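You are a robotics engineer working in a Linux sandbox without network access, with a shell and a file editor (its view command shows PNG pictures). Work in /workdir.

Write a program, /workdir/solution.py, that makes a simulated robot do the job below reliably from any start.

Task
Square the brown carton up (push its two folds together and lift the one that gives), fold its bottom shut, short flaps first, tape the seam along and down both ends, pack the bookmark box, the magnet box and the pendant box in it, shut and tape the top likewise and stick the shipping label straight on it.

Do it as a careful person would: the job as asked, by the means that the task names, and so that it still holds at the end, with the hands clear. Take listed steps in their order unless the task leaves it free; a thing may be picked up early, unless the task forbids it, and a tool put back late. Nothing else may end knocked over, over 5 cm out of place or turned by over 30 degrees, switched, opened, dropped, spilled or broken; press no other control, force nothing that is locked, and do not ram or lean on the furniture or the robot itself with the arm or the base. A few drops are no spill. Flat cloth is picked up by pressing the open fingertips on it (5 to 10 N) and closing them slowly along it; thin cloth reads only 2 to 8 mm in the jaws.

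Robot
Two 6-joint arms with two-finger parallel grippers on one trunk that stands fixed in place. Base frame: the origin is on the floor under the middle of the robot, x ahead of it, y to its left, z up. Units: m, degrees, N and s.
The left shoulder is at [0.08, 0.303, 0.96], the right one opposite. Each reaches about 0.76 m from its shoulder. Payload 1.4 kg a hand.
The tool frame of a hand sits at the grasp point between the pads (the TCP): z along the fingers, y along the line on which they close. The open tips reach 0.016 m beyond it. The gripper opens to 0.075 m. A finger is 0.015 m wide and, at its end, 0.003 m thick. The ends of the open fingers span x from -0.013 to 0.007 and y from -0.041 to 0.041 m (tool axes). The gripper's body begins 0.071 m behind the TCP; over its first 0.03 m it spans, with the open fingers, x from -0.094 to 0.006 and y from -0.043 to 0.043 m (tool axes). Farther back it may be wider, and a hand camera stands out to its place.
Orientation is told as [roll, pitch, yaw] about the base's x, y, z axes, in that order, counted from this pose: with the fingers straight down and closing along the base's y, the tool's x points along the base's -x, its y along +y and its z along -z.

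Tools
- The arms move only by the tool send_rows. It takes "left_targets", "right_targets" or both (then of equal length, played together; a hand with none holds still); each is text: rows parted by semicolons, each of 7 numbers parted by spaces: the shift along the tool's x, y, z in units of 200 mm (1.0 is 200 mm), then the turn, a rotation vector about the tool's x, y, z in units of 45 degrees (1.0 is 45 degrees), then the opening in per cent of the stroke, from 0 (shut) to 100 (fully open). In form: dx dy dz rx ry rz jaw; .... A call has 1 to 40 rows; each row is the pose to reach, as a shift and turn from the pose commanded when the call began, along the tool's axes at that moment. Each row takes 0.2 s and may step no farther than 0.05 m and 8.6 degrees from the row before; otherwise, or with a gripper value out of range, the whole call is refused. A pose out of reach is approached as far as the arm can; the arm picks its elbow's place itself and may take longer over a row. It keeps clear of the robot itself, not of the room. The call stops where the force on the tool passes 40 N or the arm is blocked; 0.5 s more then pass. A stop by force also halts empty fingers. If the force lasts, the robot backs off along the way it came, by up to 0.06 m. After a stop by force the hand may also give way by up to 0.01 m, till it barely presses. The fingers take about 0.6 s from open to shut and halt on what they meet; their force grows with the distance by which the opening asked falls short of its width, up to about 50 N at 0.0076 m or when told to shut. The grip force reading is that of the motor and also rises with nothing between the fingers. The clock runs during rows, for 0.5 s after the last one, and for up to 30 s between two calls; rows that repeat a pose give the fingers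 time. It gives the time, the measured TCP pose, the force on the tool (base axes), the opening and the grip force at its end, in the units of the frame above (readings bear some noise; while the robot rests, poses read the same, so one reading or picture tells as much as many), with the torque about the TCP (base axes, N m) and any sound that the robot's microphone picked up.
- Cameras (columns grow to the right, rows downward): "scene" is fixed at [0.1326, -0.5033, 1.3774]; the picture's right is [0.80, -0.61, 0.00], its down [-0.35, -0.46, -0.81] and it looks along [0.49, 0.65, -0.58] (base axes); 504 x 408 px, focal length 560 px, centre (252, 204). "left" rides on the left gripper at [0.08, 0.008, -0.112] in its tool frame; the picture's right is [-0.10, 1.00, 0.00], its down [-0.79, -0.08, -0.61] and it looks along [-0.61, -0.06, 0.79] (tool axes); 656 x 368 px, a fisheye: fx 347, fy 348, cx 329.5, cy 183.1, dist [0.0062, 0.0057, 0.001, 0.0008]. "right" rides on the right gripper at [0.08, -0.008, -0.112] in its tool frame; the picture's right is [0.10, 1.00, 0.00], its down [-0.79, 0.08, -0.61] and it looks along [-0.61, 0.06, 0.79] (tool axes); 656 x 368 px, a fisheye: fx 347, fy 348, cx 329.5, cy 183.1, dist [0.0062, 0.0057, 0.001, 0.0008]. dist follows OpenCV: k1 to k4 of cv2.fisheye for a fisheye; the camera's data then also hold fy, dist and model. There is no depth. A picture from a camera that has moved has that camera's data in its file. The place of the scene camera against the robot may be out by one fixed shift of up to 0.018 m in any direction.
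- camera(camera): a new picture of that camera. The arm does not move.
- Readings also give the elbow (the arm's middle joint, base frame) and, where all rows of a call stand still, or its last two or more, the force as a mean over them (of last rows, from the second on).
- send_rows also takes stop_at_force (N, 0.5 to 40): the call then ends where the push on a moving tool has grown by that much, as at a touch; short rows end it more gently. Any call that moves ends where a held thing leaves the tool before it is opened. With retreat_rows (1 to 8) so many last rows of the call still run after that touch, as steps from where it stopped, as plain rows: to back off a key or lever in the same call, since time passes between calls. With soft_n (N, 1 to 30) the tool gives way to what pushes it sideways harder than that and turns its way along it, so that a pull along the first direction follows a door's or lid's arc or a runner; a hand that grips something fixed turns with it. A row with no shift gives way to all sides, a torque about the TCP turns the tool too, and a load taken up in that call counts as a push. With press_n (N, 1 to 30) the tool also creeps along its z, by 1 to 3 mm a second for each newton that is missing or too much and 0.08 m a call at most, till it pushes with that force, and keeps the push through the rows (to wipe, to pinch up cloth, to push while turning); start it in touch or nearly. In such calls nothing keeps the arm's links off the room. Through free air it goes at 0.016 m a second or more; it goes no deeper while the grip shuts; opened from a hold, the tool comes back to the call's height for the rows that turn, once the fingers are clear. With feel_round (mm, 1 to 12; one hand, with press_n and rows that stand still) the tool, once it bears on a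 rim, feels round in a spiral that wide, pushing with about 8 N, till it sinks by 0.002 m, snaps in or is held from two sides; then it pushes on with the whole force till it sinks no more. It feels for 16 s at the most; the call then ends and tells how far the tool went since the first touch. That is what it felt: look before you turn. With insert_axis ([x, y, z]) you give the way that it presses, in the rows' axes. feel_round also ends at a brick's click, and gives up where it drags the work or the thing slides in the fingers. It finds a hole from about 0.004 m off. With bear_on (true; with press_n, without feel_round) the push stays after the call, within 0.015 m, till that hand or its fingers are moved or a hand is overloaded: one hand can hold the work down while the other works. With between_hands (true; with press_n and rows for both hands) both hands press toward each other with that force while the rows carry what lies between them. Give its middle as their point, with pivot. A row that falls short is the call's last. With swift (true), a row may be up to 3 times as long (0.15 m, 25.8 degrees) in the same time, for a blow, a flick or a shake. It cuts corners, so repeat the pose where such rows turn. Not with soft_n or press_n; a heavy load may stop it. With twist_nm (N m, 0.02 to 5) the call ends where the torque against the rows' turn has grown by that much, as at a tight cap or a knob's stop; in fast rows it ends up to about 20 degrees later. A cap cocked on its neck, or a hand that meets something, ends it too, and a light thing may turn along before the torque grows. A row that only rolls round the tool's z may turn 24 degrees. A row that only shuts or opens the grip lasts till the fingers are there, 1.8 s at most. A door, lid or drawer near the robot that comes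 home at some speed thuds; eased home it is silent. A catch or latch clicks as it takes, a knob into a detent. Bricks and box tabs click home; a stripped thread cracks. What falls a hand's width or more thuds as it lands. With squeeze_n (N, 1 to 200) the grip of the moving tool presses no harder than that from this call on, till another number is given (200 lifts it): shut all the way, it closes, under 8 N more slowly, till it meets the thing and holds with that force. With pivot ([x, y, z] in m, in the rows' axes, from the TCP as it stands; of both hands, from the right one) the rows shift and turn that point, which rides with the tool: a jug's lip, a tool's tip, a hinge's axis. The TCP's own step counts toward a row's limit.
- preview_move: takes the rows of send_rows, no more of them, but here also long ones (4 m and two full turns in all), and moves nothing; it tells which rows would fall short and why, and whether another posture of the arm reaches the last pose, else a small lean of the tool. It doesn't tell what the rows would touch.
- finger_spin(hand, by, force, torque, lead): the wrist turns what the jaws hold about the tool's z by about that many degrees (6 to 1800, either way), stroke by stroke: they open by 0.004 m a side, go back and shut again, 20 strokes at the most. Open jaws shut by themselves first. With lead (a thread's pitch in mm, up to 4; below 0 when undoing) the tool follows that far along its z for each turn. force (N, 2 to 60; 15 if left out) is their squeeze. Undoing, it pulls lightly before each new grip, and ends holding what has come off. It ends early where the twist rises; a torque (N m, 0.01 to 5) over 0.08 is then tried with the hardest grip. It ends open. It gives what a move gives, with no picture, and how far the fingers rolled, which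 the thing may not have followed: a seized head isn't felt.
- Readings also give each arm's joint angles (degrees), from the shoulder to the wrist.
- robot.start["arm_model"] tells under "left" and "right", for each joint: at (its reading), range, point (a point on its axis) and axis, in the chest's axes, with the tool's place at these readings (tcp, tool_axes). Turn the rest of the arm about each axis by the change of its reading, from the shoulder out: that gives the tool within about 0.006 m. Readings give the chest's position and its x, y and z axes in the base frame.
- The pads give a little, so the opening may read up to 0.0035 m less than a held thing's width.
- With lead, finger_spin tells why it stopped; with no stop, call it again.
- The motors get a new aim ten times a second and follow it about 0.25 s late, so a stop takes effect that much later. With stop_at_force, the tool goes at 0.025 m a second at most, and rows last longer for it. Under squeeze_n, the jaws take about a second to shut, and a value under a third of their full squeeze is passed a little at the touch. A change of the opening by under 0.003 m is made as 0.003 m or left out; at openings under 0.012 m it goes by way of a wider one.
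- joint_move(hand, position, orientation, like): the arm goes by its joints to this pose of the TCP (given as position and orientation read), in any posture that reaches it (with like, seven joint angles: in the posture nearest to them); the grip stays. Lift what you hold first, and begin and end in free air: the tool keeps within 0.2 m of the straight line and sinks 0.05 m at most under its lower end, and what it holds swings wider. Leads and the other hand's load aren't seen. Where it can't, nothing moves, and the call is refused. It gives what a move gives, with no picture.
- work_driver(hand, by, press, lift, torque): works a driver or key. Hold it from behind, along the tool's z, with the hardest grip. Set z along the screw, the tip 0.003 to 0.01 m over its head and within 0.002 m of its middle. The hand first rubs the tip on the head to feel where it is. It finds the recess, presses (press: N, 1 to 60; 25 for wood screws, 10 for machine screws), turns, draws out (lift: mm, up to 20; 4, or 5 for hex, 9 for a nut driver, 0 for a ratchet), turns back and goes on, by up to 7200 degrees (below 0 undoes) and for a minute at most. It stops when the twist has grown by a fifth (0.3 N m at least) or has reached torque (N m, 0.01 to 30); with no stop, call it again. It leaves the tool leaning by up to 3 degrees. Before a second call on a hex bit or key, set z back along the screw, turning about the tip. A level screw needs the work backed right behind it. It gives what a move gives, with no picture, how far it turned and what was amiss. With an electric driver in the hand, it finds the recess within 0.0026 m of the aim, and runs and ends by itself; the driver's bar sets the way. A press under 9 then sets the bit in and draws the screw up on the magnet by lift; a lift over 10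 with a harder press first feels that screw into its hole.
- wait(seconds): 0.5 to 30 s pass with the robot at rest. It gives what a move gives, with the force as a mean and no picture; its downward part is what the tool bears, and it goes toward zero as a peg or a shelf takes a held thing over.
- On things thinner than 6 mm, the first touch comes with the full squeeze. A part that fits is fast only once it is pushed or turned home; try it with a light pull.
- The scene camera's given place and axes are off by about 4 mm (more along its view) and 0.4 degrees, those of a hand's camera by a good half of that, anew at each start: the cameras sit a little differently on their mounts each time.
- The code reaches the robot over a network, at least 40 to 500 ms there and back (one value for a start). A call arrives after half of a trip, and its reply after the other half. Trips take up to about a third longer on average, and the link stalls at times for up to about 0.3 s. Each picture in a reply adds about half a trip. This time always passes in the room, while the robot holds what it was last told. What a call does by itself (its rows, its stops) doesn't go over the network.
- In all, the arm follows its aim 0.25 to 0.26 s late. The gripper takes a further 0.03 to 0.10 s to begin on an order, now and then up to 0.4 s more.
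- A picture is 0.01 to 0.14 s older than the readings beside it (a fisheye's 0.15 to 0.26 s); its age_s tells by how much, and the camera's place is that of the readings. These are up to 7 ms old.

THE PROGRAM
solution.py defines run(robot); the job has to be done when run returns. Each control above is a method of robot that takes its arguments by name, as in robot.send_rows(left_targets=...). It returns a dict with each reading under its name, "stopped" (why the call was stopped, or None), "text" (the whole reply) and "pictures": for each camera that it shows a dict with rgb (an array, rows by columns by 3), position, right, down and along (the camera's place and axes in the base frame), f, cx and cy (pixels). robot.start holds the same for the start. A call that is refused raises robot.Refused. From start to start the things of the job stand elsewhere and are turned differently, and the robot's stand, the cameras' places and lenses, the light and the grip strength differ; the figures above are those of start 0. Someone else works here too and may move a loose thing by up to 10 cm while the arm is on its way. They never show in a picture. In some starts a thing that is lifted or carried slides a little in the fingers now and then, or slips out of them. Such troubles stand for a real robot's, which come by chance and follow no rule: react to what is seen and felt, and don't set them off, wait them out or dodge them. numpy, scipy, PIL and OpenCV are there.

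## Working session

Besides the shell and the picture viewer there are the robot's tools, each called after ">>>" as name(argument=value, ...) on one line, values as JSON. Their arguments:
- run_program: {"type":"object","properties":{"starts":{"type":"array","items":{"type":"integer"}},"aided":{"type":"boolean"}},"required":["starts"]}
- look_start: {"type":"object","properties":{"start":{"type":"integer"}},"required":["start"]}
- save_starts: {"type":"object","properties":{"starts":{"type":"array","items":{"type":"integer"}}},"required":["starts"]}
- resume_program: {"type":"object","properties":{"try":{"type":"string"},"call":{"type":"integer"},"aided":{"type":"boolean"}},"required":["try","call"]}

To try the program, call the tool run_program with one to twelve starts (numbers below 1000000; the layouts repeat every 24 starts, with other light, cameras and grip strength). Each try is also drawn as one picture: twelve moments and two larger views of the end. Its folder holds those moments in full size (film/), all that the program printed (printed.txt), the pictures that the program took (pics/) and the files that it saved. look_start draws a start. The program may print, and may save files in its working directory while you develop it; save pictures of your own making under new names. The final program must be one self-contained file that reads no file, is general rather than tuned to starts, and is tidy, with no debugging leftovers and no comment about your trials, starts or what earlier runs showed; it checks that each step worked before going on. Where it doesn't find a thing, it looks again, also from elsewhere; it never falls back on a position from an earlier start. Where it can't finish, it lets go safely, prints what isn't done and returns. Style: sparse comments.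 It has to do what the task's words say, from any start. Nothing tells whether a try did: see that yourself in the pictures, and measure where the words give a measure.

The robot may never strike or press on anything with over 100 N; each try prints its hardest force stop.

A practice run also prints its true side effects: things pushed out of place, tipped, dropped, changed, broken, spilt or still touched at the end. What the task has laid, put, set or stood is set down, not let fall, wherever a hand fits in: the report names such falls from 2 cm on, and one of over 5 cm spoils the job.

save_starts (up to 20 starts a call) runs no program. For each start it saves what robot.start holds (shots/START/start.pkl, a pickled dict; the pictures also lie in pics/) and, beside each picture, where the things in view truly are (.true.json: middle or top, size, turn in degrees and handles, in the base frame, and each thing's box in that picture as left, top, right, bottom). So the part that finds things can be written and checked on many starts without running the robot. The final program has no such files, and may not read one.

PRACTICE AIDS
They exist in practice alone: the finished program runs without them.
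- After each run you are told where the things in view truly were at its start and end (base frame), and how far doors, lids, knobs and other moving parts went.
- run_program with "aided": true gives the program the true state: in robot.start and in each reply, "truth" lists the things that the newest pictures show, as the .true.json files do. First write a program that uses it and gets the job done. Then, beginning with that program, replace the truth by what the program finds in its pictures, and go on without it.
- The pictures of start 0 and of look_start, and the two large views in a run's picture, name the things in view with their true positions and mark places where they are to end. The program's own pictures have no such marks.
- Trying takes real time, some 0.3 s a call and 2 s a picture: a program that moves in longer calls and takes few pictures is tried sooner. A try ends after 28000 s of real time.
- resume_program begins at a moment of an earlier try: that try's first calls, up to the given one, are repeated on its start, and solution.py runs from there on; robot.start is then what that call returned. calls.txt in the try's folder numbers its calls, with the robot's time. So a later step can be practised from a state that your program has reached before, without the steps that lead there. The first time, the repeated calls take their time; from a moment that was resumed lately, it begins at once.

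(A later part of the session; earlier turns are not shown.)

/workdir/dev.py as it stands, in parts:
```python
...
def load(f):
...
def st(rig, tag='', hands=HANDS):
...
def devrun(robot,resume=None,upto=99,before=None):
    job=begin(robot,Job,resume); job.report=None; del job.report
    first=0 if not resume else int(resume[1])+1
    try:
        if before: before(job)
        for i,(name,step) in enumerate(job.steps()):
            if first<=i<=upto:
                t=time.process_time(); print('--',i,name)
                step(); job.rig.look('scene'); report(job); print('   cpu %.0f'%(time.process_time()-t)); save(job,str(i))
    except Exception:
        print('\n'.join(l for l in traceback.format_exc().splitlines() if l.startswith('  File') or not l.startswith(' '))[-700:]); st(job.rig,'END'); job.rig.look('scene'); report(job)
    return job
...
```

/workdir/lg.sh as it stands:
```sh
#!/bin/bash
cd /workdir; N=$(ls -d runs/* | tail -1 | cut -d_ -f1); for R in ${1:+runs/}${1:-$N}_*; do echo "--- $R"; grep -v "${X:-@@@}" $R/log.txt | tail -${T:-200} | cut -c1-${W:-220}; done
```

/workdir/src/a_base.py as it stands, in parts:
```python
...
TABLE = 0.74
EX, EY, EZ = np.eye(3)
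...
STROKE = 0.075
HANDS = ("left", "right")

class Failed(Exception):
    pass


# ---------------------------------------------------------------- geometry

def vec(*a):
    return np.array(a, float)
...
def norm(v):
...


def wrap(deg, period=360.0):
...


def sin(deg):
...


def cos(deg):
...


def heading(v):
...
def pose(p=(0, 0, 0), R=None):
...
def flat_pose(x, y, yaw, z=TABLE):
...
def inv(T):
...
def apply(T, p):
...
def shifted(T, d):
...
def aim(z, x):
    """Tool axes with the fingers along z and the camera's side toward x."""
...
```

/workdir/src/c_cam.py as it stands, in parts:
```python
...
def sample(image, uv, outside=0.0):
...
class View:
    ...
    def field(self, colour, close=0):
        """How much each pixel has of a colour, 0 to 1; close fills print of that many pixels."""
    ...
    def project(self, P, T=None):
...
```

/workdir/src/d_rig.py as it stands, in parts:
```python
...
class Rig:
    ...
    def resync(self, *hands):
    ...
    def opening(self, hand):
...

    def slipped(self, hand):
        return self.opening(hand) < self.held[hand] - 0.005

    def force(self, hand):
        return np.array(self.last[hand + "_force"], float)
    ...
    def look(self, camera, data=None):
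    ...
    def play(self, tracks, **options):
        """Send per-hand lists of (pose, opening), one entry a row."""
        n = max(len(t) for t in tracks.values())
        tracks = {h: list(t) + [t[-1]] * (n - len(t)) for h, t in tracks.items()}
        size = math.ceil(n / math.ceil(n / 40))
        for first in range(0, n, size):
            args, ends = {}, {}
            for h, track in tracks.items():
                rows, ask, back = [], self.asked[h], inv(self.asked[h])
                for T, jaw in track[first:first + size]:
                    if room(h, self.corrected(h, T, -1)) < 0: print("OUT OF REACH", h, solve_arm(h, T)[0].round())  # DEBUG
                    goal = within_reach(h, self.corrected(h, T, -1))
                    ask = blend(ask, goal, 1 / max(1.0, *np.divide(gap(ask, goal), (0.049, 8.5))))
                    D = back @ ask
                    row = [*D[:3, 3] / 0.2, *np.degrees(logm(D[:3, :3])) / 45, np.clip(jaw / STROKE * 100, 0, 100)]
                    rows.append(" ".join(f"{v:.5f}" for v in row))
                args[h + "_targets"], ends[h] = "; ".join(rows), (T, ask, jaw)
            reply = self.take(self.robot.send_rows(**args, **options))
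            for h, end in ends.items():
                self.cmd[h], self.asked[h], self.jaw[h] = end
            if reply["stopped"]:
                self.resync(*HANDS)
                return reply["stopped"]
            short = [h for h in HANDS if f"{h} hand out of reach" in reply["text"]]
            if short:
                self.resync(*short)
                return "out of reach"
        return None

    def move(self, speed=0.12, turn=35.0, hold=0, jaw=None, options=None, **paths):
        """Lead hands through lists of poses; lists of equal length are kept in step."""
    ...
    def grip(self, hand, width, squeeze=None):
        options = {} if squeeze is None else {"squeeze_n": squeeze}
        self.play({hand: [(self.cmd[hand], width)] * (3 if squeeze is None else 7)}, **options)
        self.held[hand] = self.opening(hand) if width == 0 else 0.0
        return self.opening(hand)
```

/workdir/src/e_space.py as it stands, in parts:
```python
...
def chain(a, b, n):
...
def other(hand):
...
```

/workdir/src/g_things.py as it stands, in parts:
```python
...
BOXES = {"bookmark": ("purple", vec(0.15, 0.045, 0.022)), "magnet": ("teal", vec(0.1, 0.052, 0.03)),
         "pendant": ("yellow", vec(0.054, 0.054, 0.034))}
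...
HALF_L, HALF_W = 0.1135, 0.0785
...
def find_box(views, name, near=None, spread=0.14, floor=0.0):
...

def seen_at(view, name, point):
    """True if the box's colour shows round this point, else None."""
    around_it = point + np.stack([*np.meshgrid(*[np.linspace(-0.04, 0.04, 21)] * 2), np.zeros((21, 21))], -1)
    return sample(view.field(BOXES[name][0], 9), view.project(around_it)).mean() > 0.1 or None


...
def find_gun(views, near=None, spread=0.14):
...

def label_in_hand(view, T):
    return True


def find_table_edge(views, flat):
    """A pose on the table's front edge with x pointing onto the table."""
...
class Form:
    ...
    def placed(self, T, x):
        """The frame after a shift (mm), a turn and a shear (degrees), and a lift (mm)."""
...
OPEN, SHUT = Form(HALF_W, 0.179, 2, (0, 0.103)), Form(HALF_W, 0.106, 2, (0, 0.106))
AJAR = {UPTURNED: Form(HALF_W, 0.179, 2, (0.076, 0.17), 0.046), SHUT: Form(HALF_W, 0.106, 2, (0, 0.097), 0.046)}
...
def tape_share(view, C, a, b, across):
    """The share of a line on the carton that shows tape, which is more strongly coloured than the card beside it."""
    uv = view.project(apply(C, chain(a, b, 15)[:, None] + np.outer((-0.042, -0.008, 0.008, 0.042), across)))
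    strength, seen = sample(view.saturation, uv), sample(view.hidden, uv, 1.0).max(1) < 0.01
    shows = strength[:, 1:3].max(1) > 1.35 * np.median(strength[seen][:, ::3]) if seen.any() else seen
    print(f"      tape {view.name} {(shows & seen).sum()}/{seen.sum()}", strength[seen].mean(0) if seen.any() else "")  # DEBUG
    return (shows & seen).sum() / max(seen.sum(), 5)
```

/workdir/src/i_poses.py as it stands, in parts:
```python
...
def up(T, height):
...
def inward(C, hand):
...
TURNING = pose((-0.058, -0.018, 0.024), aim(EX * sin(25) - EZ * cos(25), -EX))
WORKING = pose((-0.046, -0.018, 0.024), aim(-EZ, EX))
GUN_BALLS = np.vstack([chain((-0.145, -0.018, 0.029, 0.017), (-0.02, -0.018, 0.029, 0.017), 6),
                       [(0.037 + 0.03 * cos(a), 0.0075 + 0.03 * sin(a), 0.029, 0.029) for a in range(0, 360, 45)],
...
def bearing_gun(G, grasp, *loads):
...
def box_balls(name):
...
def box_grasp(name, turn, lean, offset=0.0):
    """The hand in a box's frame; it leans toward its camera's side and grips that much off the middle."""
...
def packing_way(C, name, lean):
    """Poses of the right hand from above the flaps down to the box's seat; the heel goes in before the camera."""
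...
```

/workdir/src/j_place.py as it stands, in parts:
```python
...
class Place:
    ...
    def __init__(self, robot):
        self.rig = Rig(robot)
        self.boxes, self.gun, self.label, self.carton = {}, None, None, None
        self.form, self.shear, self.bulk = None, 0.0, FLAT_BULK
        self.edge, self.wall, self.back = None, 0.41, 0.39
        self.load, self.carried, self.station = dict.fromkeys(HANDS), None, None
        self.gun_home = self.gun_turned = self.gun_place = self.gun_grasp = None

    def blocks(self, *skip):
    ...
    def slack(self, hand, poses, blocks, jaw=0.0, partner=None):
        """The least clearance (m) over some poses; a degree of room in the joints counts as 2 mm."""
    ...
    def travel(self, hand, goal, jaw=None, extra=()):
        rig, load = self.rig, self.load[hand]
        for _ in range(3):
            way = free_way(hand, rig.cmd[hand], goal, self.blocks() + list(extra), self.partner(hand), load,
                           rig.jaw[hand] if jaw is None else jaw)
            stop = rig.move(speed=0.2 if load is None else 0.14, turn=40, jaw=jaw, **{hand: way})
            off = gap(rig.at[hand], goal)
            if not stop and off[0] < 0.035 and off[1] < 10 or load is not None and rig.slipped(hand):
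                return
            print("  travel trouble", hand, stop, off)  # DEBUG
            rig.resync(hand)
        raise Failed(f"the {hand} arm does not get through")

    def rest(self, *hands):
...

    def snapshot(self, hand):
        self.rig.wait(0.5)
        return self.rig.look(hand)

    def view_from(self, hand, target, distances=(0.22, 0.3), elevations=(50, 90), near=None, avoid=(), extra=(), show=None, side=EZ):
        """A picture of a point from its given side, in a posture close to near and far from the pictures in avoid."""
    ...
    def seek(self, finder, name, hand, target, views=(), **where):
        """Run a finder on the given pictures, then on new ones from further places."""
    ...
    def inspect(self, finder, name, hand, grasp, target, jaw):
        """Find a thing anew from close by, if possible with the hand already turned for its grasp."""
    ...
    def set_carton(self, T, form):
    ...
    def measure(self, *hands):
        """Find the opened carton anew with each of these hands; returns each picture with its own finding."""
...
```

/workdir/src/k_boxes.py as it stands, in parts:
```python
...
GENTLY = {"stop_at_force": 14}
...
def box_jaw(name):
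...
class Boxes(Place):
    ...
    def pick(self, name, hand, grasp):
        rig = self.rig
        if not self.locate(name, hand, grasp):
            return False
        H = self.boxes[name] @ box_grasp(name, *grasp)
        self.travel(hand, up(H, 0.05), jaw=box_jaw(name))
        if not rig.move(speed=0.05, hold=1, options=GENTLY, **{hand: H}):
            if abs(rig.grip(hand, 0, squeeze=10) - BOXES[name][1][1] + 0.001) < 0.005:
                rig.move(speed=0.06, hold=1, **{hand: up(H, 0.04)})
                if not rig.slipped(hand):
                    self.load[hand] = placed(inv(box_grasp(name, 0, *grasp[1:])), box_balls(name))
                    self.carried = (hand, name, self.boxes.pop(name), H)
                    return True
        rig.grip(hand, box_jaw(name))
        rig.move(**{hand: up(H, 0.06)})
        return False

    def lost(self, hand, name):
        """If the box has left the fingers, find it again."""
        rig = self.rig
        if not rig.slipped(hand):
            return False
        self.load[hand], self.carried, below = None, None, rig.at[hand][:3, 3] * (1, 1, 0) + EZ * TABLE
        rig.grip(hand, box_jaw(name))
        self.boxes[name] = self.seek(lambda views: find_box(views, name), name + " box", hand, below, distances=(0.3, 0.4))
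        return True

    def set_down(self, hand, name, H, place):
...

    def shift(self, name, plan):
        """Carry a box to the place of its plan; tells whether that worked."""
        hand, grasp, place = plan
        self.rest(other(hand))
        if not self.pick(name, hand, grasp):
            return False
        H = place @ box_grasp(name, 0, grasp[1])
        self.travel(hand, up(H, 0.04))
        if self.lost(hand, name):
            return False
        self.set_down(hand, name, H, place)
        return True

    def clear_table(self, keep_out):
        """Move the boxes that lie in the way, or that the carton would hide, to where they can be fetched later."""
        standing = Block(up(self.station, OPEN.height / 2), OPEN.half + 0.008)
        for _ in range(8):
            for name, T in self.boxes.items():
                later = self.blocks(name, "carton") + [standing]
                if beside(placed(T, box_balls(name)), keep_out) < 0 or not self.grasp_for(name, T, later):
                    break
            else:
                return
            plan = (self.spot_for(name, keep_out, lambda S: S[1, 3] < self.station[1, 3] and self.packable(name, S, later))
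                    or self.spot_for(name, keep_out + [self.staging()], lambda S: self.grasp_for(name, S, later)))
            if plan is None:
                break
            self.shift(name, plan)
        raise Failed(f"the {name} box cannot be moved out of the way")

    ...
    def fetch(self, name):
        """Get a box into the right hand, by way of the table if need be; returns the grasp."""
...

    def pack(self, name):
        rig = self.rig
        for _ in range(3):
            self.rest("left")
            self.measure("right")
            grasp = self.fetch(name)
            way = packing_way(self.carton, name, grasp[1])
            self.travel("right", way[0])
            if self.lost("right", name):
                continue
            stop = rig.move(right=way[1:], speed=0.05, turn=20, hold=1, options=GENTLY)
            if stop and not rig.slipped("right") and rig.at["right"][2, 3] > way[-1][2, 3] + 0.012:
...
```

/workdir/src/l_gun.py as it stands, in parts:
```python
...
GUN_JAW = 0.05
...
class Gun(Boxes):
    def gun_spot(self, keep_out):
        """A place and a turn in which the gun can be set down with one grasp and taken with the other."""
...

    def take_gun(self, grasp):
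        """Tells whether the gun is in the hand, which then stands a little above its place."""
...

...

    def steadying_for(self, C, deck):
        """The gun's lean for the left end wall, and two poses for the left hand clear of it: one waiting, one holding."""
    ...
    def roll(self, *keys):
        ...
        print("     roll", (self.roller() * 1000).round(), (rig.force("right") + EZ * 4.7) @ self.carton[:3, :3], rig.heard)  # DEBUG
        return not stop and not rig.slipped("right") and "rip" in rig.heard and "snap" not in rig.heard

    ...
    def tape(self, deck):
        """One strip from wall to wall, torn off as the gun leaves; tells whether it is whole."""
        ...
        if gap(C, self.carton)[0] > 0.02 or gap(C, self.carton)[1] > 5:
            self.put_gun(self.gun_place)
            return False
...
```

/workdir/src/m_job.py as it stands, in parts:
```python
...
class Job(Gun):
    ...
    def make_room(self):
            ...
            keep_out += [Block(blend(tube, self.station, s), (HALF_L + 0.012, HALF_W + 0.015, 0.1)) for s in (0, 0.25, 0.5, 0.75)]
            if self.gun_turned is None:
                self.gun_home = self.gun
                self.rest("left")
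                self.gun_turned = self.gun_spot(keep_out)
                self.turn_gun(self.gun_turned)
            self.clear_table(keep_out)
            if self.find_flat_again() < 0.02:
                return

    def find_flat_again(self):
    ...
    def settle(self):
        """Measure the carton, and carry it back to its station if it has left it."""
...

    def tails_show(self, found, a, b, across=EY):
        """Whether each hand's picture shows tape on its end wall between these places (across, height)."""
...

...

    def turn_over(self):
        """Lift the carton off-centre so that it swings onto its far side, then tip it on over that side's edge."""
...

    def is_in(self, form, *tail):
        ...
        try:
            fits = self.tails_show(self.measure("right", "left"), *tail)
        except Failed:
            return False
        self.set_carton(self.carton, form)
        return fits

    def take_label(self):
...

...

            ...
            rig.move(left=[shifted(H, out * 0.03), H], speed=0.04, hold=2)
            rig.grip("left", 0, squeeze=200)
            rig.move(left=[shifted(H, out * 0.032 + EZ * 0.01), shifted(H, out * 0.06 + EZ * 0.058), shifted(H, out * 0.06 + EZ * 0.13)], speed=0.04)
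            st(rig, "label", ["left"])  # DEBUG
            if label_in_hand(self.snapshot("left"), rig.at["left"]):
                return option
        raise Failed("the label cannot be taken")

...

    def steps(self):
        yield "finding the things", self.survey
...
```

```bash
cd /workdir && X="goal [1-6]\|heard" T=60 ./lg.sh; ls runs/061_start1/pics | tail -12
```

```text
--- runs/061_start1
     roll [132.   1. 125.] [ 0.815 -0.368  2.3  ] 
     roll [123.   2. 125.] [ 4.735 -0.816  1.4  ] 
     roll [ 89.  -5. 190.] [ 1.123 -0.557  4.5  ] rip, rip
     roll [ 17.   1. 189.] [ 2.134 -0.817 10.6  ] rip, rip
     roll [-89.  -1. 191.] [ 4.62 -0.42  6.2 ] rip, riprip, rip
     roll [-125.   -3.  172.] [-1.699 -0.066  1.7  ] rip
     roll [-121.   -1.  165.] [-8.84   0.855  0.1  ] rip
     roll [-121.   -1.  125.] [-2.287 -0.39   2.1  ] rip
     roll [-139.   -1.  127.] [-1.542  1.041 -0.1  ] 
     roll [-51.   3. 285.] [-1.846  1.129  1.4  ] snap
   taped True kb=90 kt=2 fb=90 lb=90 lW=90 rb=90
      fit left [ 4.4 -2.6 -0.7  0.  -3.6] 0.88
      fit right [-4.4  1.4 -0.3  0.  -3.2] 0.91
      tape left 1/1 [0.379 0.656 0.638 0.373]
      tape right 2/2 [0.367 0.732 0.749 0.344]
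      fit left [ 3.  -1.5  0.1  0.  -3.5] 0.89
   steadying (0.0364, 80) [ -0.024  -0.035 -37.313  62.685 -36.683]
     roll [133.  21. 147.] [ 0.138 -0.693  5.3  ] 
     roll [ 86.  17. 154.] [ 0.232 -0.588  4.6  ] 
     roll [ 46.  18. 158.] [ 0.964 -1.149  5.6  ] 
     roll [  0.  19. 160.] [ 0.926 -0.45   5.6  ] 
     roll [ 89.   0. 197.] [ 1.164 -1.138  3.7  ] 
     roll [ 99.  14. 300.] [ 0.587 -1.57   3.6  ] 
   taped False kb=90 kt=2 fb=90 lb=90 lW=90 rb=90
      fit left [86.8 -0.1  2.4  0.  -0.7] 0.71
      fit right [-6.7  2.6 -0.1  0.  -0.7] 0.92
      fit left [ 3.6 -1.2 -0.4  0.  -1.1] 0.73
      fit right [-6.8  2.9  0.3  0.  -1.3] 1.00
      fit left [ 3.9 -3.4 -0.1  0.  -0. ] 0.87
      fit right [-2.5  4.3  0.3  0.   0.1] 0.84
      tape left 8/8 [0.383 0.74  0.732 0.389]
      tape right 15/15 [0.386 0.725 0.712 0.385]
      fit left [ 2.4 -1.4  0.   0.  -2.6] 0.81
      fit right [-4.6  5.5  0.  -0.  -2.7] 0.99
      tape left 6/6 [0.384 0.746 0.732 0.388]
      tape right 15/15 [0.386 0.68  0.67  0.383]
      tape left 15/15 [0.368 0.608 0.591 0.372]
      tape right 15/15 [0.354 0.648 0.6   0.345]
   carton true-in-frame [  5.   4. 126.] yaw -0.5 z-axis [1.   0.01 0.  ] kb=90 kt=2 fb=90 lb=90 lW=90 rb=90 | b -9 9 0.3 | m -3 8 0.2 | p 3 11 -7.0 | gun 81 -90 -27.4
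   cpu 22
== 5 done at call 314, 615 s
-- 6 turning it over
      fit right [ 0.2  5.4 -0.1 -0.  -3.1] 0.93
      fit left [ 5.  -4.6  0.1  0.  -2.5] 0.83
      tape right 15/15 [0.366 0.575 0.569 0.353]
      tape left 3/15 [0.364 0.439 0.427 0.357]
      fit right [-4.7 12.2 -0.1  0.  -1.5] 0.59
      fit right [-2.2  0.1 -0.5  0.   0.6] 0.63
      fit left [16.3 -3.5  0.5  0.   3.3] 0.60
      fit left [-10.    1.6  -1.    0.   -0.3] 0.50
      fit scene [-0.3  1.5  0.7  0.  -1.5] 0.84
      fit left [  0.9 -26.5   0.5   0.    0. ] 0.62
      tape right 0/0 
      tape left 0/15 [0.355 0.357 0.36  0.363]
Traceback (most recent call last):
  File "/workdir/dev.py", line 93, in devrun
  File "/workdir/src/m_job.py", line 268, in turn_over
dev.Failed: the carton does not turn over
[#342 664s] END | l p=[0.522 0.073 1.035] e=[ 1.  0. -0.] F=[-2.6  0.3 -1.3] o=0.0 | r p=[ 0.446 -0.344  0.945] e=[-1. -0.  2.] F=[-3.   0.2 -0.2] o=0.0
   carton true-in-frame [ 8.  3. 52.] yaw -0.3 z-axis [-1.   -0.01  0.  ] kb=90 fb=90 lb=90 lW=90 rb=90 | b -9 9 0.3 | m -3 8 0.2 | p 3 11 -7.0 | gun 81 -90 -27.4
379_right.json
379_right.png
382_left.json
382_left.png
385_left.json
385_left.png
386_scene.json
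386_scene.png
389_left.json
389_left.png
390_scene.json
390_scene.png
```

```bash
cd /workdir && ls runs/061_start1/pics/*.png | tail -22; cat mont.py
```

```text
runs/061_start1/pics/301_right.png
runs/061_start1/pics/305_right.png
runs/061_start1/pics/312_left.png
runs/061_start1/pics/325_scene.png
runs/061_start1/pics/331_left.png
runs/061_start1/pics/334_right.png
runs/061_start1/pics/337_left.png
runs/061_start1/pics/340_right.png
runs/061_start1/pics/350_left.png
runs/061_start1/pics/353_right.png
runs/061_start1/pics/356_left.png
runs/061_start1/pics/359_right.png
runs/061_start1/pics/360_scene.png
runs/061_start1/pics/369_right.png
runs/061_start1/pics/372_left.png
runs/061_start1/pics/376_right.png
runs/061_start1/pics/379_right.png
runs/061_start1/pics/382_left.png
runs/061_start1/pics/385_left.png
runs/061_start1/pics/386_scene.png
runs/061_start1/pics/389_left.png
runs/061_start1/pics/390_scene.png
import sys,cv2,numpy as np
def mont(files,cols,scale=1.0,out='v/m.png',labels=None):
    ims=[cv2.imread(f) if isinstance(f,str) else f for f in files]
    ims=[cv2.resize(i,None,fx=scale,fy=scale,interpolation=cv2.INTER_AREA if scale<1 else cv2.INTER_CUBIC) for i in ims]
    h=max(i.shape[0] for i in ims);w=max(i.shape[1] for i in ims)
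    rows=(len(ims)+cols-1)//cols
    M=np.zeros((rows*h,cols*w,3),np.uint8)
    for k,i in enumerate(ims):
        M[k//cols*h:k//cols*h+i.shape[0],k%cols*w:k%cols*w+i.shape[1]]=i
        t=labels[k] if labels else (files[k].split('/')[-1][:-4] if isinstance(files[k],str) else str(k))
        cv2.putText(M,t,(k%cols*w+3,k//cols*h+14),0,0.45,(0,255,255),1)
    cv2.imwrite(out,M)
if __name__=='__main__':
    mont(sys.argv[3:],int(sys.argv[1]),float(sys.argv[2]))
```

```bash
cd /workdir && P=runs/061_start1/pics; python3 mont.py 2 1 $P/369_right.png $P/372_left.png $P/331_left.png $P/334_right.png $P/356_left.png $P/359_right.png
```

```text
(no output)
```

View /workdir/v/m.png

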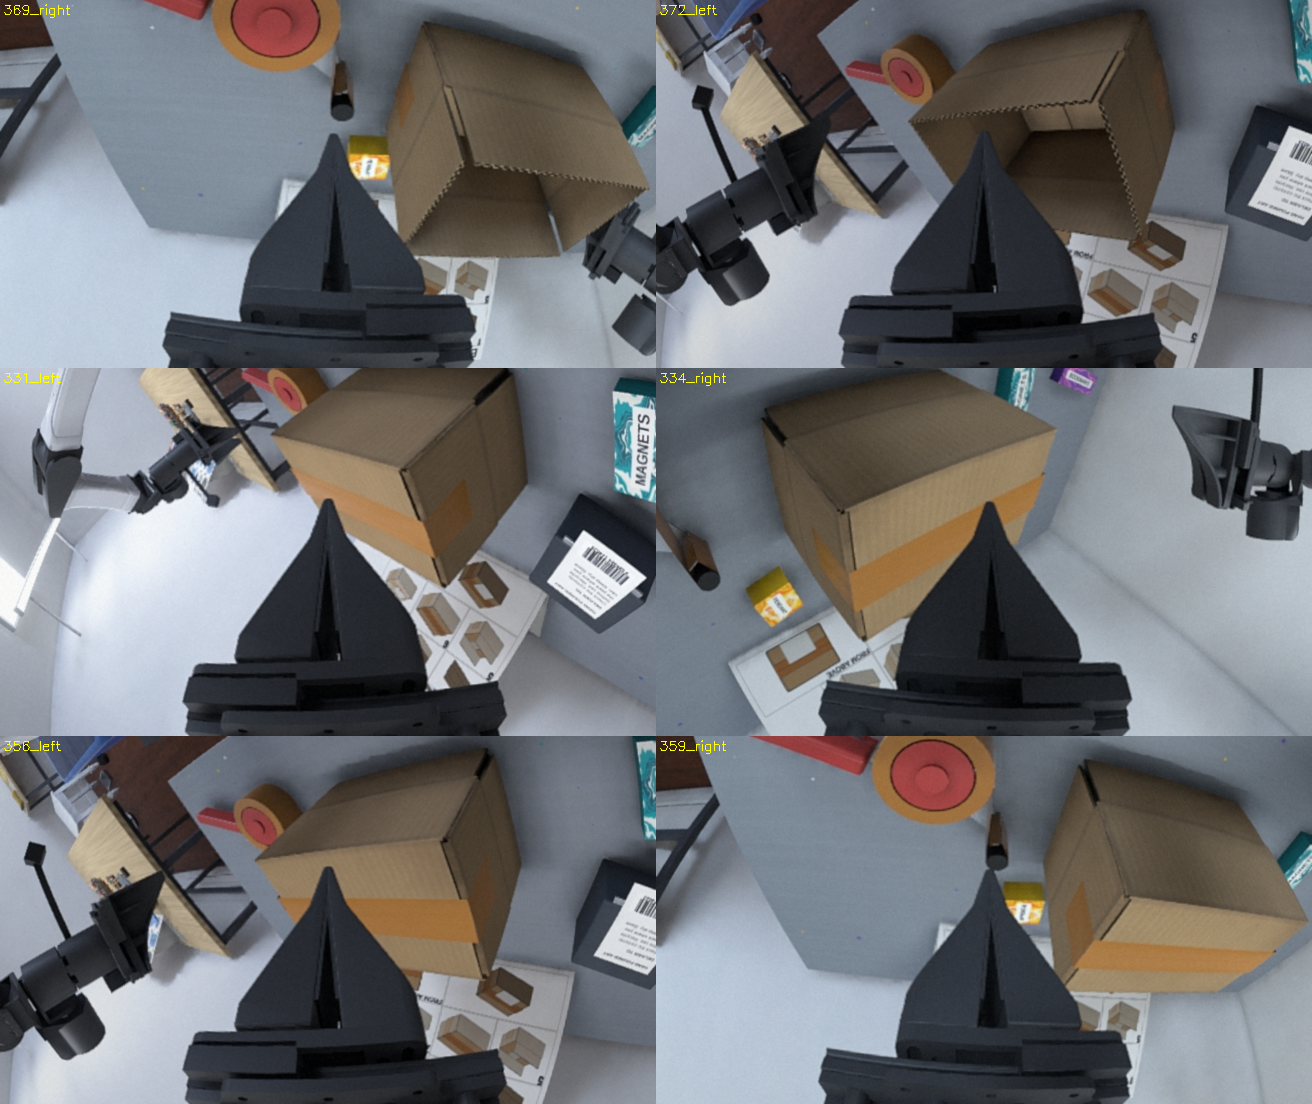

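```bash
cd /workdir && T=100 ./lg.sh | head -44 | cut -c1-200; cat tx.py
```

```text
--- runs/061_start1
-- 5 taping its bottom
      fit left [ 5.7 -0.8 -2.6  0.  -2.1] 1.00
   steadying (0.0364, 80) [ -0.026  -0.034 -38.95   63.196 -30.001]
     roll [132.   1. 125.] [ 0.815 -0.368  2.3  ] 
     roll [123.   2. 125.] [ 4.735 -0.816  1.4  ] 
   !#232 {'heard': 'rip, rip'}
     roll [ 89.  -5. 190.] [ 1.123 -0.557  4.5  ] rip, rip
   !#233 {'heard': 'rip, rip'}
     roll [ 17.   1. 189.] [ 2.134 -0.817 10.6  ] rip, rip
   !#236 {'heard': 'rip, rip'}
   !#237 {'heard': 'rip, rip'}
     roll [-89.  -1. 191.] [ 4.62 -0.42  6.2 ] rip, riprip, rip
     roll [-125.   -3.  172.] [-1.699 -0.066  1.7  ] rip
     roll [-121.   -1.  165.] [-8.84   0.855  0.1  ] rip
     roll [-121.   -1.  125.] [-2.287 -0.39   2.1  ] rip
     roll [-139.   -1.  127.] [-1.542  1.041 -0.1  ] 
   !#246 {'heard': 'snap'}
     roll [-51.   3. 285.] [-1.846  1.129  1.4  ] snap
   taped True kb=90 kt=2 fb=90 lb=90 lW=90 rb=90
      fit left [ 4.4 -2.6 -0.7  0.  -3.6] 0.88
      fit right [-4.4  1.4 -0.3  0.  -3.2] 0.91
      tape left 1/1 [0.379 0.656 0.638 0.373]
      tape right 2/2 [0.367 0.732 0.749 0.344]
      fit left [ 3.  -1.5  0.1  0.  -3.5] 0.89
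   steadying (0.0364, 80) [ -0.024  -0.035 -37.313  62.685 -36.683]
   !#269 {'heard': 'thud', 'stopped in row 27 (right hand)': 'the held thing left the tool; the commanded pose is now the measured one', 'stopped': 'stopped in row 27 (right hand): the held thing left
     roll [133.  21. 147.] [ 0.138 -0.693  5.3  ] 
     roll [ 86.  17. 154.] [ 0.232 -0.588  4.6  ] 
     roll [ 46.  18. 158.] [ 0.964 -1.149  5.6  ] 
     roll [  0.  19. 160.] [ 0.926 -0.45   5.6  ] 
     roll [ 89.   0. 197.] [ 1.164 -1.138  3.7  ] 
     roll [ 99.  14. 300.] [ 0.587 -1.57   3.6  ] 
   taped False kb=90 kt=2 fb=90 lb=90 lW=90 rb=90
      fit left [86.8 -0.1  2.4  0.  -0.7] 0.71
      fit right [-6.7  2.6 -0.1  0.  -0.7] 0.92
      fit left [ 3.6 -1.2 -0.4  0.  -1.1] 0.73
      fit right [-6.8  2.9  0.3  0.  -1.3] 1.00
      fit left [ 3.9 -3.4 -0.1  0.  -0. ] 0.87
      fit right [-2.5  4.3  0.3  0.   0.1] 0.84
      tape left 8/8 [0.383 0.74  0.732 0.389]
      tape right 15/15 [0.386 0.725 0.712 0.385]
      fit left [ 2.4 -1.4  0.   0.  -2.6] 0.81
      fit right [-4.6  5.5  0.  -0.  -2.7] 0.99
import sys,re,glob
R=sorted(glob.glob('/workdir/runs/'+sys.argv[1]+'*'))[-1]; a,b=int(sys.argv[2]),int(sys.argv[3])
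for blk in re.split(r'(?m)^#',open(R+'/texts.txt').read())[1:]:
    n=int(blk.split()[0])
    if a<=n<=b:
        g=lambda k:(re.search(k+r': (.*)',blk) or [0,''])[1].replace(', ',' ')
        print(n,g('t'),'L',g('left_position'),g('left_force'),g('left_opening'),'R',g('right_position'),g('right_orientation'),g('right_force'),g('right_opening'),g('heard'),(re.search('stopped.{60}',blk) or [''])[0])
```

```bash
cd /workdir && python3 tx.py 061 258 272 | cut -c1-260; grep -n -A28 "^#269 " runs/061_start1/texts.txt | cut -c1-300; ls runs/061_start1; cat runs/061_start1/printed.txt | head
```

```text
259 513.7 L [0.2922 0.006 0.9804] [-1.0 0.4 0.0] 0.0 R [0.4387 -0.5354 0.889] [0.2 0.0 -144.1] [-2.9 0.8 -0.1] 0.075  
260 514.8 L [0.2922 0.006 0.9804] [-1.3 0.9 -0.3] 0.0 R [0.4385 -0.5359 0.889] [0.2 0.0 -144.1] [-2.0 1.0 -0.9] 0.075  
262 516.3 L [0.2922 0.006 0.9804] [-0.1 0.4 0.9] 0.0 R [0.4163 -0.5669 0.8233] [0.4 0.0 -144.6] [0.1 -0.5 2.0] 0.05  
263 519.5 L [0.2922 0.006 0.9804] [-0.7 0.4 0.6] 0.0 R [0.4169 -0.5671 0.7662] [0.3 0.0 -144.5] [0.2 0.4 0.8] 0.05  
264 521.7 L [0.2922 0.006 0.9804] [0.0 0.2 1.3] 0.0 R [0.4173 -0.567 0.7658] [0.3 0.0 -144.5] [0.6 -1.5 2.5] 0.0218  
265 523.5 L [0.2922 0.006 0.9804] [0.0 2.0 0.0] 0.0 R [0.4187 -0.5689 0.8022] [0.1 0.1 -144.6] [-0.1 1.0 -4.5] 0.0218  
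266 525.2 L [0.2913 0.0032 0.9822] [-0.7 1.7 -1.2] 0.0 R [0.4187 -0.5689 0.8022] [0.1 0.1 -144.6] [0.4 -0.1 -5.2] 0.0218  
267 526.3 L [0.2912 0.0031 0.9822] [-0.2 2.7 -0.2] 0.0 R [0.4187 -0.5689 0.8022] [0.1 0.1 -144.6] [0.3 0.0 -4.9] 0.0218  
269 535.3 L [0.2912 0.0031 0.9822] [-0.3 1.5 -1.1] 0.0 R [0.3743 -0.3275 1.1712] [174.4 -67.8 -178.3] [0.5 -0.4 -1.3] 0.0 thud stopped in row 27 (right hand): the held thing left the tool; the c
270 537.5 L [0.4294 -0.0609 1.0242] [1.0 -0.4 0.6] 0.075 R [0.3743 -0.3277 1.1712] [174.4 -67.8 -178.3] [-0.8 0.4 -0.5] 0.0  
271 539.4 L [0.4287 -0.0617 0.9585] [1.8 -1.5 0.9] 0.075 R [0.3743 -0.3277 1.1712] [174.4 -67.8 -178.3] [0.4 0.4 0.6] 0.0  
272 541.6 L [0.4264 -0.0595 0.9374] [-2.5 3.7 15.5] 0.044 R [0.3743 -0.3277 1.1712] [174.4 -67.8 -178.3] [-0.3 -0.8 -0.6] 0.0  
942:#269 send_rows t: 535.3
943-left_position: [0.2912, 0.0031, 0.9822]
944-left_orientation: [-13.8, -24.7, -28.7]
945-left_force: [-0.3, 1.5, -1.1]
946-left_torque: [-0.02, 0.01, -0.06]
947-left_opening: 0.0
948-left_gripper_force: 42.3
949-left_joint angles: [47.7, 6.5, 0.0, 99.4, 46.5, 84.6, 17.3]
950-left_elbow: [0.0941, 0.2631, 1.222]
951-right_position: [0.3743, -0.3275, 1.1712]
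952-right_orientation: [174.4, -67.8, -178.3]
953-right_force: [0.5, -0.4, -1.3]
954-right_torque: [0.0, -0.05, 0.04]
955-right_opening: 0.0
956-right_gripper_force: 37.9
957-right_joint angles: [-6.4, -47.7, 0.0, 155.1, -39.5, 88.1, 3.1]
958-right_elbow: [-0.1141, -0.28, 1.1379]
959-right joints allow a turn about the tool's z of: [110.0, -110.0]
960-chest position: [0.0001, -0.0001, 0.96]
961-chest axes: [[1.0, 0.0, 0.0001], [0.0, 1.0, 0.0], [-0.0001, 0.0, 1.0]]
962-heard: thud
963-stopped in row 27 (right hand): the held thing left the tool; the commanded pose is now the measured one
964-#270 send_rows t: 537.5
965-left_position: [0.4294, -0.0609, 1.0242]
966-left_orientation: [-2.6, -48.4, -90.4]
967-left_force: [1.0, -0.4, 0.6]
968-left_torque: [0.01, 0.05, 0.03]
969-left_opening: 0.075
970-left_gripper_force: 0.0
calls.txt
film
film.png
log.txt
pics
printed.txt
solution.py
state_5.pkl
texts.txt
```

```bash
cd /workdir && cp -r src src_ctx7 && python3 - <<'E'
import re
def sub(f,a,b,n=1):
    s=open('src/'+f).read(); assert s.count(a)>=1,(f,a); open('src/'+f,'w').write(s.replace(a,b) if n==0 else s.replace(a,b,n))
sub('a_base.py','''class Failed(Exception):
    pass
''','''class Failed(Exception):
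    pass


class Slipped(Failed):
    pass
''')
sub('d_rig.py','''    def slipped(self, hand):
        return self.opening(hand) < self.held[hand] - 0.005

''','''    def check_grips(self):
        for h, width in self.held.items():
            if self.jaw[h] == 0 and self.opening(h) < max(width - 0.005, width / 3):
                self.held[h] = 0.0
                self.resync(*HANDS)
                raise Slipped(f"the {h} hand has lost its load")

''')
sub('d_rig.py','''                self.cmd[h], self.asked[h], self.jaw[h] = end
''','''                self.cmd[h], self.asked[h], self.jaw[h] = end
            self.check_grips()
''')
sub('d_rig.py','''        options = {} if squeeze is None else {"squeeze_n": squeeze}
''','''        options, self.held[hand] = {} if squeeze is None else {"squeeze_n": squeeze}, 0.0
''')
sub('j_place.py',''' and off[1] < 10 or load is not None and rig.slipped(hand):''',''' and off[1] < 10:''')
sub('j_place.py','''self.gun_home = self.gun_turned = self.gun_place = self.gun_grasp = None''','''self.gun_home = self.gun_turned = None''')
sub('j_place.py','''    def snapshot(self, hand):''','''    def back_off(self):
        rig = self.rig
        rig.resync(*HANDS)
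        rig.move(speed=0.06, **{h: up(rig.at[h], 0.04) for h in HANDS})

    def snapshot(self, hand):''')
# boxes
sub('k_boxes.py','''                rig.move(speed=0.06, hold=1, **{hand: up(H, 0.04)})
                if not rig.slipped(hand):
                    self.load[hand] = placed(inv(box_grasp(name, 0, *grasp[1:])), box_balls(name))
                    self.carried = (hand, name, self.boxes.pop(name), H)
                    return True
''','''                self.load[hand] = placed(inv(box_grasp(name, 0, *grasp[1:])), box_balls(name))
                self.carried = (hand, name, self.boxes.pop(name), H)
                rig.move(speed=0.06, hold=1, **{hand: up(H, 0.04)})
                return True
''')
s=open('src/k_boxes.py').read()
a,b=s.index('    def lost(self'),s.index('    def shift(self')
s=s[:a]+'''    def set_down(self, hand, name, place, H):
        rig = self.rig
        self.travel(hand, up(H, 0.04))
        rig.move(speed=0.05, hold=1, options=GENTLY, **{hand: H})
        rig.grip(hand, box_jaw(name))
        self.load[hand], self.carried, self.boxes[name] = None, None, place
        rig.move(**{hand: up(H, 0.06)})

'''+s[b:]
a,b=s.index('    def shift(self'),s.index('    def clear_table')
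s=s[:a]+'''    def shift(self, name, plan):
        hand, grasp, place = plan
        self.rest(other(hand))
        if self.pick(name, hand, grasp):
            self.set_down(hand, name, place, place @ box_grasp(name, 0, grasp[1]))

'''+s[b:]
a=s.index('    def pack(self')
s=s[:a]+'''    def lies_inside(self, name):
        middle, views = apply(self.carton, (0, 0, 0.05)), []
        for _ in range(2):
            views += self.view_from("right", middle, (0.3, 0.36), (72, 90), avoid=views, show=apply(self.carton, INSIDE))
            if views and box_area(views[-1], name, self.carton) > 0.25:
                return True
        return False

    def pack(self, name):
        rig = self.rig
        for _ in range(3):
            if name not in self.boxes:
                break
            self.rest("left")
            self.measure("right")
            lean = self.fetch(name)[1]
            way = packing_way(self.carton, name, lean)
            self.travel("right", way[0])
            try:
                stop = rig.move(right=way[1:], speed=0.05, turn=20, hold=1, options=GENTLY)
            except Slipped:
                stop = None
            st(rig, "seat", ["right"]); rig.look("right")  # DEBUG
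            out = [T for T in way[::-1] if T[2, 3] > rig.at["right"][2, 3] + 0.005] or way[:1]
            if stop and rig.at["right"][2, 3] > way[-1][2, 3] + 0.012:
                rig.move(right=out, speed=0.06, turn=20)
                self.set_down(*self.carried)
            else:
                rig.grip("right", BOXES[name][1][1] + 0.007)
                self.load["right"], self.carried = None, None
                rig.move(right=out, speed=0.06, turn=20)
        if name in self.boxes or not self.lies_inside(name):
            raise Failed(f"the {name} box does not go in")
'''
open('src/k_boxes.py','w').write(s)
s=open('src/g_things.py').read()
a,b=s.index('def seen_at'),s.index('HUB = ')
s=s[:a]+'''INSIDE = np.array([(x, y, 0.035) for x in np.linspace(-0.1, 0.1, 21) for y in np.linspace(-0.065, 0.065, 14)])


def box_area(view, name, C):
    """How much of a box's colour shows inside the carton, as a share of the box's top."""
    colour, size = BOXES[name]
    area = sample(view.field(colour, 9), view.project(apply(C, INSIDE))).sum() * 1e-4
    print(f"      inside {name} {area / (size[0] * size[1]):.2f}")  # DEBUG
    return area / (size[0] * size[1])


'''+s[b:]
s=s.replace('''def label_in_hand(view, T):
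    return True


''','')
s=s.replace("> 1.35 * np.median","> 1.25 * np.median")
open('src/g_things.py','w').write(s)
# gun
s=open('src/l_gun.py').read()
a,b=s.index('    def take_gun'),s.index('    def steadying_for')
s=s[:a]+'''    def locate_gun(self, grasp):
        old = self.gun
        self.gun = self.inspect(lambda views: find_gun(views, old[:3, 3]), "tape gun", "right", old @ grasp,
                                apply(old, (-0.04, -0.01, 0.045)), STROKE)

    def can_grasp(self, G, grasp):
        return self.slack("right", [G @ grasp, up(G @ grasp, 0.06)], self.blocks("gun"), GUN_JAW) > 0.004

    def take_gun(self, grasp):
        """Tells whether the gun is in the hand, which then stands a little above its place."""
        rig = self.rig
        self.locate_gun(grasp)
        G = self.gun
        if not self.can_grasp(G, grasp):
            return False
        self.travel("right", up(G @ grasp, 0.06), jaw=GUN_JAW)
        if not rig.move(right=up(G @ grasp, 0.002), speed=0.05, hold=1, options=GENTLY):
            if 0.017 < rig.grip("right", 0, squeeze=200) < 0.026:
                self.gun, self.carried = None, ("right", "gun", G, grasp)
                self.load["right"] = placed(inv(grasp), GUN_BALLS)
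                rig.move(right=[bearing_gun(up(G, z), grasp) for z in (0.003, 0.04)], speed=0.05, hold=1)
                return True
        rig.grip("right", GUN_JAW)
        rig.move(right=up(G @ grasp, 0.08))
        return False

    def put_gun(self, G):
        rig, grasp = self.rig, self.carried[-1]
        self.travel("right", bearing_gun(up(G, 0.04), grasp))
        rig.move(right=[bearing_gun(up(G, 0.002), grasp), up(G @ grasp, 0.002)], speed=0.04, hold=1)
        rig.grip("right", GUN_JAW)
        self.gun, self.load["right"], self.carried = G, None, None
        rig.move(right=up(rig.cmd["right"], 0.08))

    def turn_gun(self, G):
        """Bring the gun to this pose on the table, in stages if no one grasp does it, and see that it lies there."""
        for _ in range(6):
            off, turn = norm(self.gun[:3, 3] - G[:3, 3]), wrap(heading(self.gun[:3, 0]) - heading(G[:3, 0]))
            if off < 0.02 and abs(turn) < 7:
                return
            stages = [(G @ flat_pose(0, 0, turn * s, 0), grasp) for s in (0, 0.25, 0.5, 0.75) for grasp in GUN_GRASPS]
            stages = [(goal, grasp) for goal, grasp in stages if self.can_grasp(self.gun, grasp) and self.can_grasp(goal, grasp)]
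            if not stages:
                break
            goal, grasp = stages[0]
            if self.take_gun(grasp):
                self.put_gun(goal)
                self.locate_gun(grasp)
        raise Failed("the tape gun cannot be moved")

    def hold_gun(self):
        for _ in range(4):
            if not self.can_grasp(self.gun, WORKING):
                self.turn_gun(self.gun_turned)
            if self.take_gun(WORKING):
                return
        raise Failed("the tape gun cannot be taken")

'''+s[b:]
s=s.replace('''not stop and not rig.slipped("right") and''','''not stop and''').replace('self.put_gun(self.gun_place)','self.put_gun(self.gun_turned)')
open('src/l_gun.py','w').write(s)
sub('i_poses.py','''GUN_BALLS =''','''GUN_GRASPS = [TURNING, WORKING] + [pose((-0.058, -0.018, 0.024), aim(EX * sin(a) - EZ * cos(a), -EX)) for a in (0, 40)]
GUN_BALLS =''')
# job
sub('m_job.py','''            if self.gun_turned is None:
                self.gun_home = self.gun
                self.rest("left")
                self.gun_turned = self.gun_spot(keep_out)
                self.turn_gun(self.gun_turned)
''','''            self.rest("left")
            if self.gun_home is None:
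                self.locate_gun(TURNING)
                self.gun_home = self.gun
            self.gun_turned = self.gun_spot(keep_out)
            self.turn_gun(self.gun_turned)
''')
s=open('src/m_job.py').read()
a,b=s.index('    def tails_show'),s.index('    def turn_over')
s=s[:a]+'''    def tape_lies(self, found, hand, line, across, side, need):
        """Whether tape covers a line on the carton; looks more closely if the pictures at hand don't show it."""
        if any(tape_share(view, C, *line, across) > need for view, C in found):
            return True
        points, views = apply(self.carton, chain(*line, 6)), []
        for _ in range(2):
            views += self.view_from(hand, points.mean(0), (0.24, 0.32), (55, 90) if side[2] else (25, 50),
                                    avoid=views, show=points, side=side)
            if views and tape_share(views[-1], self.carton, *line, across) > need:
                return True
        return False

    def tail_lies(self, found, hand, a, b, across=EY):
        """The same for the hand's end wall, between two places (across, height)."""
        own, end = [f for f in found if f[0].name == hand], MIRROR[hand] * HALF_L
        return self.tape_lies(own, hand, ((end, *a), (end, *b)), across, -inward(self.carton, hand), 0.6)

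    def seam_lies(self, found, deck):
        return self.tape_lies(found, "right", ((-0.1, 0, deck), (0.1, 0, deck)), EY, EZ, 0.85)

    def seal(self, form):
        deck = form.height
        for _ in range(3):
            if not self.tape(deck):
                self.set_carton(self.carton, AJAR[form])
                if not self.seam_lies(self.settle(), deck):
                    continue
            self.set_carton(self.carton, form)
            found = self.settle()
            if self.seam_lies(found, deck) and all(self.tail_lies(found, h, (0, deck - 0.01), (0, deck - 0.038)) for h in HANDS):
                return
        raise Failed("the tape does not stay on the seam")

'''+s[b:]
s=s.replace('''            fits = self.tails_show(self.measure("right", "left"), *tail)
        except Failed:
            return False
''','''            found = self.measure("right", "left")
        except Failed:
            return False
        fits = any(self.tail_lies(found, h, *tail) for h in ("right", "left"))
''')
s=s.replace('''            rig.grip("left", 0, squeeze=200)
            rig.move(left=[shifted(H, out * 0.032''','''            if rig.grip("left", 0, squeeze=200) < 0.0001:
                rig.grip("left", 0.025)
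                rig.move(left=shifted(H, out * 0.047))
                continue
            rig.move(left=[shifted(H, out * 0.032''')
s=s.replace('''            st(rig, "label", ["left"])  # DEBUG
            if label_in_hand(self.snapshot("left"), rig.at["left"]):
                return option
''','''            st(rig, "label", ["left"]); self.snapshot("left")  # DEBUG
            return option
''')
s=s.replace('''    def steps(self):''','''    def recover(self):
        """Find the thing that has slipped from the fingers."""
        hand, name = self.carried[:2] if self.carried else ("left", "label")
        below = self.rig.at[hand][:3, 3] * (1, 1, 0) + EZ * TABLE
        self.load[hand], self.carried = None, None
        self.back_off()
        self.rest(other(hand))
        if name == "gun":
            self.gun = self.seek(find_gun, "tape gun", hand, below, distances=(0.32, 0.42))
        elif name in BOXES and not (self.form is OPEN and self.lies_inside(name)):
            self.boxes[name] = self.seek(lambda views: find_box(views, name), name + " box", hand, below, distances=(0.3, 0.4))

    def attempt(self, step):
        for _ in range(4):
            try:
                return step()
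            except Slipped:
                print("  SLIPPED", self.carried and self.carried[1], self.rig.at["right"][:3, 3])  # DEBUG
                self.recover()
        raise Failed("things keep slipping from the fingers")

    def let_go(self):
        self.back_off()
        if self.carried and self.carried[1] == "gun":
            self.put_gun(self.carried[2])
        elif self.carried:
            self.set_down(*self.carried)
        self.rest("right", "left")

    def steps(self):''')
s+='''        yield "clearing the hands", lambda: self.rest("right", "left")


def run(robot):
    job = Job(robot)
    steps = list(job.steps())
    try:
        while steps:
            job.attempt(steps[0][1])
            steps.pop(0)
    except Exception as reason:
        print(f"Stopped: {reason}. Not done: {', '.join(name for name, _ in steps)}.")
        try:
            job.let_go()
        except Exception as reason:
            print(f"The hands are not clear: {reason}.")
'''
open('src/m_job.py','w').write(s)
s=open('dev.py').read()
s=s.replace("step(); job.rig.look('scene')","job.attempt(step); job.rig.look('scene')").replace("print('--',i,name)","print('--',i,name,time.strftime('%H:%M:%S'))")
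open('dev.py','w').write(s)
E
grep -n "slipped\|gun_place\|gun_grasp\|seen_at" src/*.py; cat t22.py; python3 t18.py | head -30
```

```text
src/m_job.py:355:        """Find the thing that has slipped from the fingers."""
# offline layout planning with a fake robot
from dev import *
from multiprocessing import Pool
import sys
R=pickle.load(open('layouts.pkl','rb'))
class Fake(Job):
    def __init__(s,n):
        L=R[n]; s.boxes=dict(L['boxes']); s.label=L['label']; s.carton=L['carton']; s.edge=L['edge']; s.wall,s.back=0.41,0.39; s.bulk=FLAT_BULK; s.log=[]
        s.gun=L['gun'] if L['gun'] is not None else flat_pose(s.edge[0,3]+0.24,min(-0.4,apply(s.carton,(0.26,0,0))[1]-0.12),0); s.gun_turned=None; s.widen()
    def rest(s,*a): pass
    def turn_gun(s,G): s.gun=G; s.log.append('gun'+err(G,None))
    def shift(s,name,plan): s.boxes[name]=plan[2]; s.log.append(f'{name[0]}:{plan[0][0]}{plan[1][1]}'+err(plan[2],None))
    def pick(s,name,h,g): s.boxes.pop(name); s.log.append(f'{name[0].upper()}{g[1]}'); return True
    def find_flat_again(s): return 0
def job(n):
    j=Fake(n); t=time.time()
    try:
        j.make_room(); j.log.append('|'); j.set_carton(j.station,OPEN)
        for k in BOXES: j.fetch(k)
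    except Failed as e: j.log.append('FAIL '+str(e))
    return f'{n:2d} {time.time()-t:3.0f}s S{err(getattr(j,"station",None),None)} '+' '.join(j.log)
with Pool(2) as p:
    for s in p.imap(job,[int(a) for a in sys.argv[1:]] or range(24)): print(s,flush=True)
 0   449  169  -68|   --   --  --|  638  317  -88|  506  342   -5|  456  446  106|  677  143  -54
 1   359  -75  -83|   --   --  --|  540  128 -110|  398  344   74|  403  149 -177|  579  -71   59
 2   387  -99  -88|   --   --  --|  649  108 -101|  514  237  109|  372  143   20|  520   79  164
 3   396  -34  -89|   --   --  --|  563   77  -55|  454  222   93|  348  168   49|  577 -185   68
 4    --   --  --|   --   --  --|  649  190  -75|  491  227    0|  386  135 -134|  547  106   30
 5    --   --  --|   --   --  --|  643  242  -87|  465  306  -47|  335  264  115|  671  118  124
 6   463   -2  -78|  580 -464    4|  728  212  -67|  568  233  -91|  447  265   39|  676  -68   87
 7   463  -38  -65|   --   --  --|  593  274  -87|  497  217  -86|  415  173  -87|  624   85  -85
 8   376 -109  -71|   --   --  --|  641   85  -63|  515  172 -111|  349  135   18|  585 -110 -163
 9    --   --  --|  583 -516    2|  685  110  -90|  528  163   90|  430   71  -69|  714 -157  -85
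10   495 -102  -81|   --   --  --|  540  227 -113|  375  253  161|  380   98   -7|  673  -86 -177
11   435  -55  -90|  483 -466    2|  585  160  -90|  450  175  -93|  344  240    9|  613 -103   92
12   435   -5  -90|   --   --  --|  585  210  -90|  373  164   -6|  326  285   40|  451  324 -140
13   418 -168  -98|   --   --  --|  595  138  -93|  469   26    7|  397  139   37|  674  -15 -102
14   395  -93  -96|  462 -475   10|  558   91 -113|  389  255 -167|  371   95  -91|  568 -226   36
15   369  -98  -69|   --   --  --|  525  185  -85|  422  183  -93|  280  183  173|  547    6   54
16    --   --  --|   --   --  --|  657  132 -103|  525  204   79|  408  182   73|  696 -126 -119
17    --   --  --|   --   --  --|  611   96  -97|  521  255  140|  355  126   80|  461  125   95
18   446  -99  -74|   --   --  --|  591  194  -93|  443  173  104|  319  195  -89|  604   66  -29
19   435   -5  -90|   --   --  --|  585  210  -90|  498  222   97|  325  236  -41|  606  106   83
20    --   --  --|   --   --  --|  635  210  -90|  432  315   77|  400  180   -6|  544  267  -76
21    --   --  --|   --   --  --|  534  174  -78|  429  165  -74|  310  154  -19|  591 -165  159
22   375 -382 -135|  119 -707  -43|  633 -336 -135|  544 -112  131|  453 -155   74|  489 -544 -113
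23   471 -139  -85|   --   --  --|  681  124 -113|  508  138  102|  399  131  -82|  640  -86  145
```

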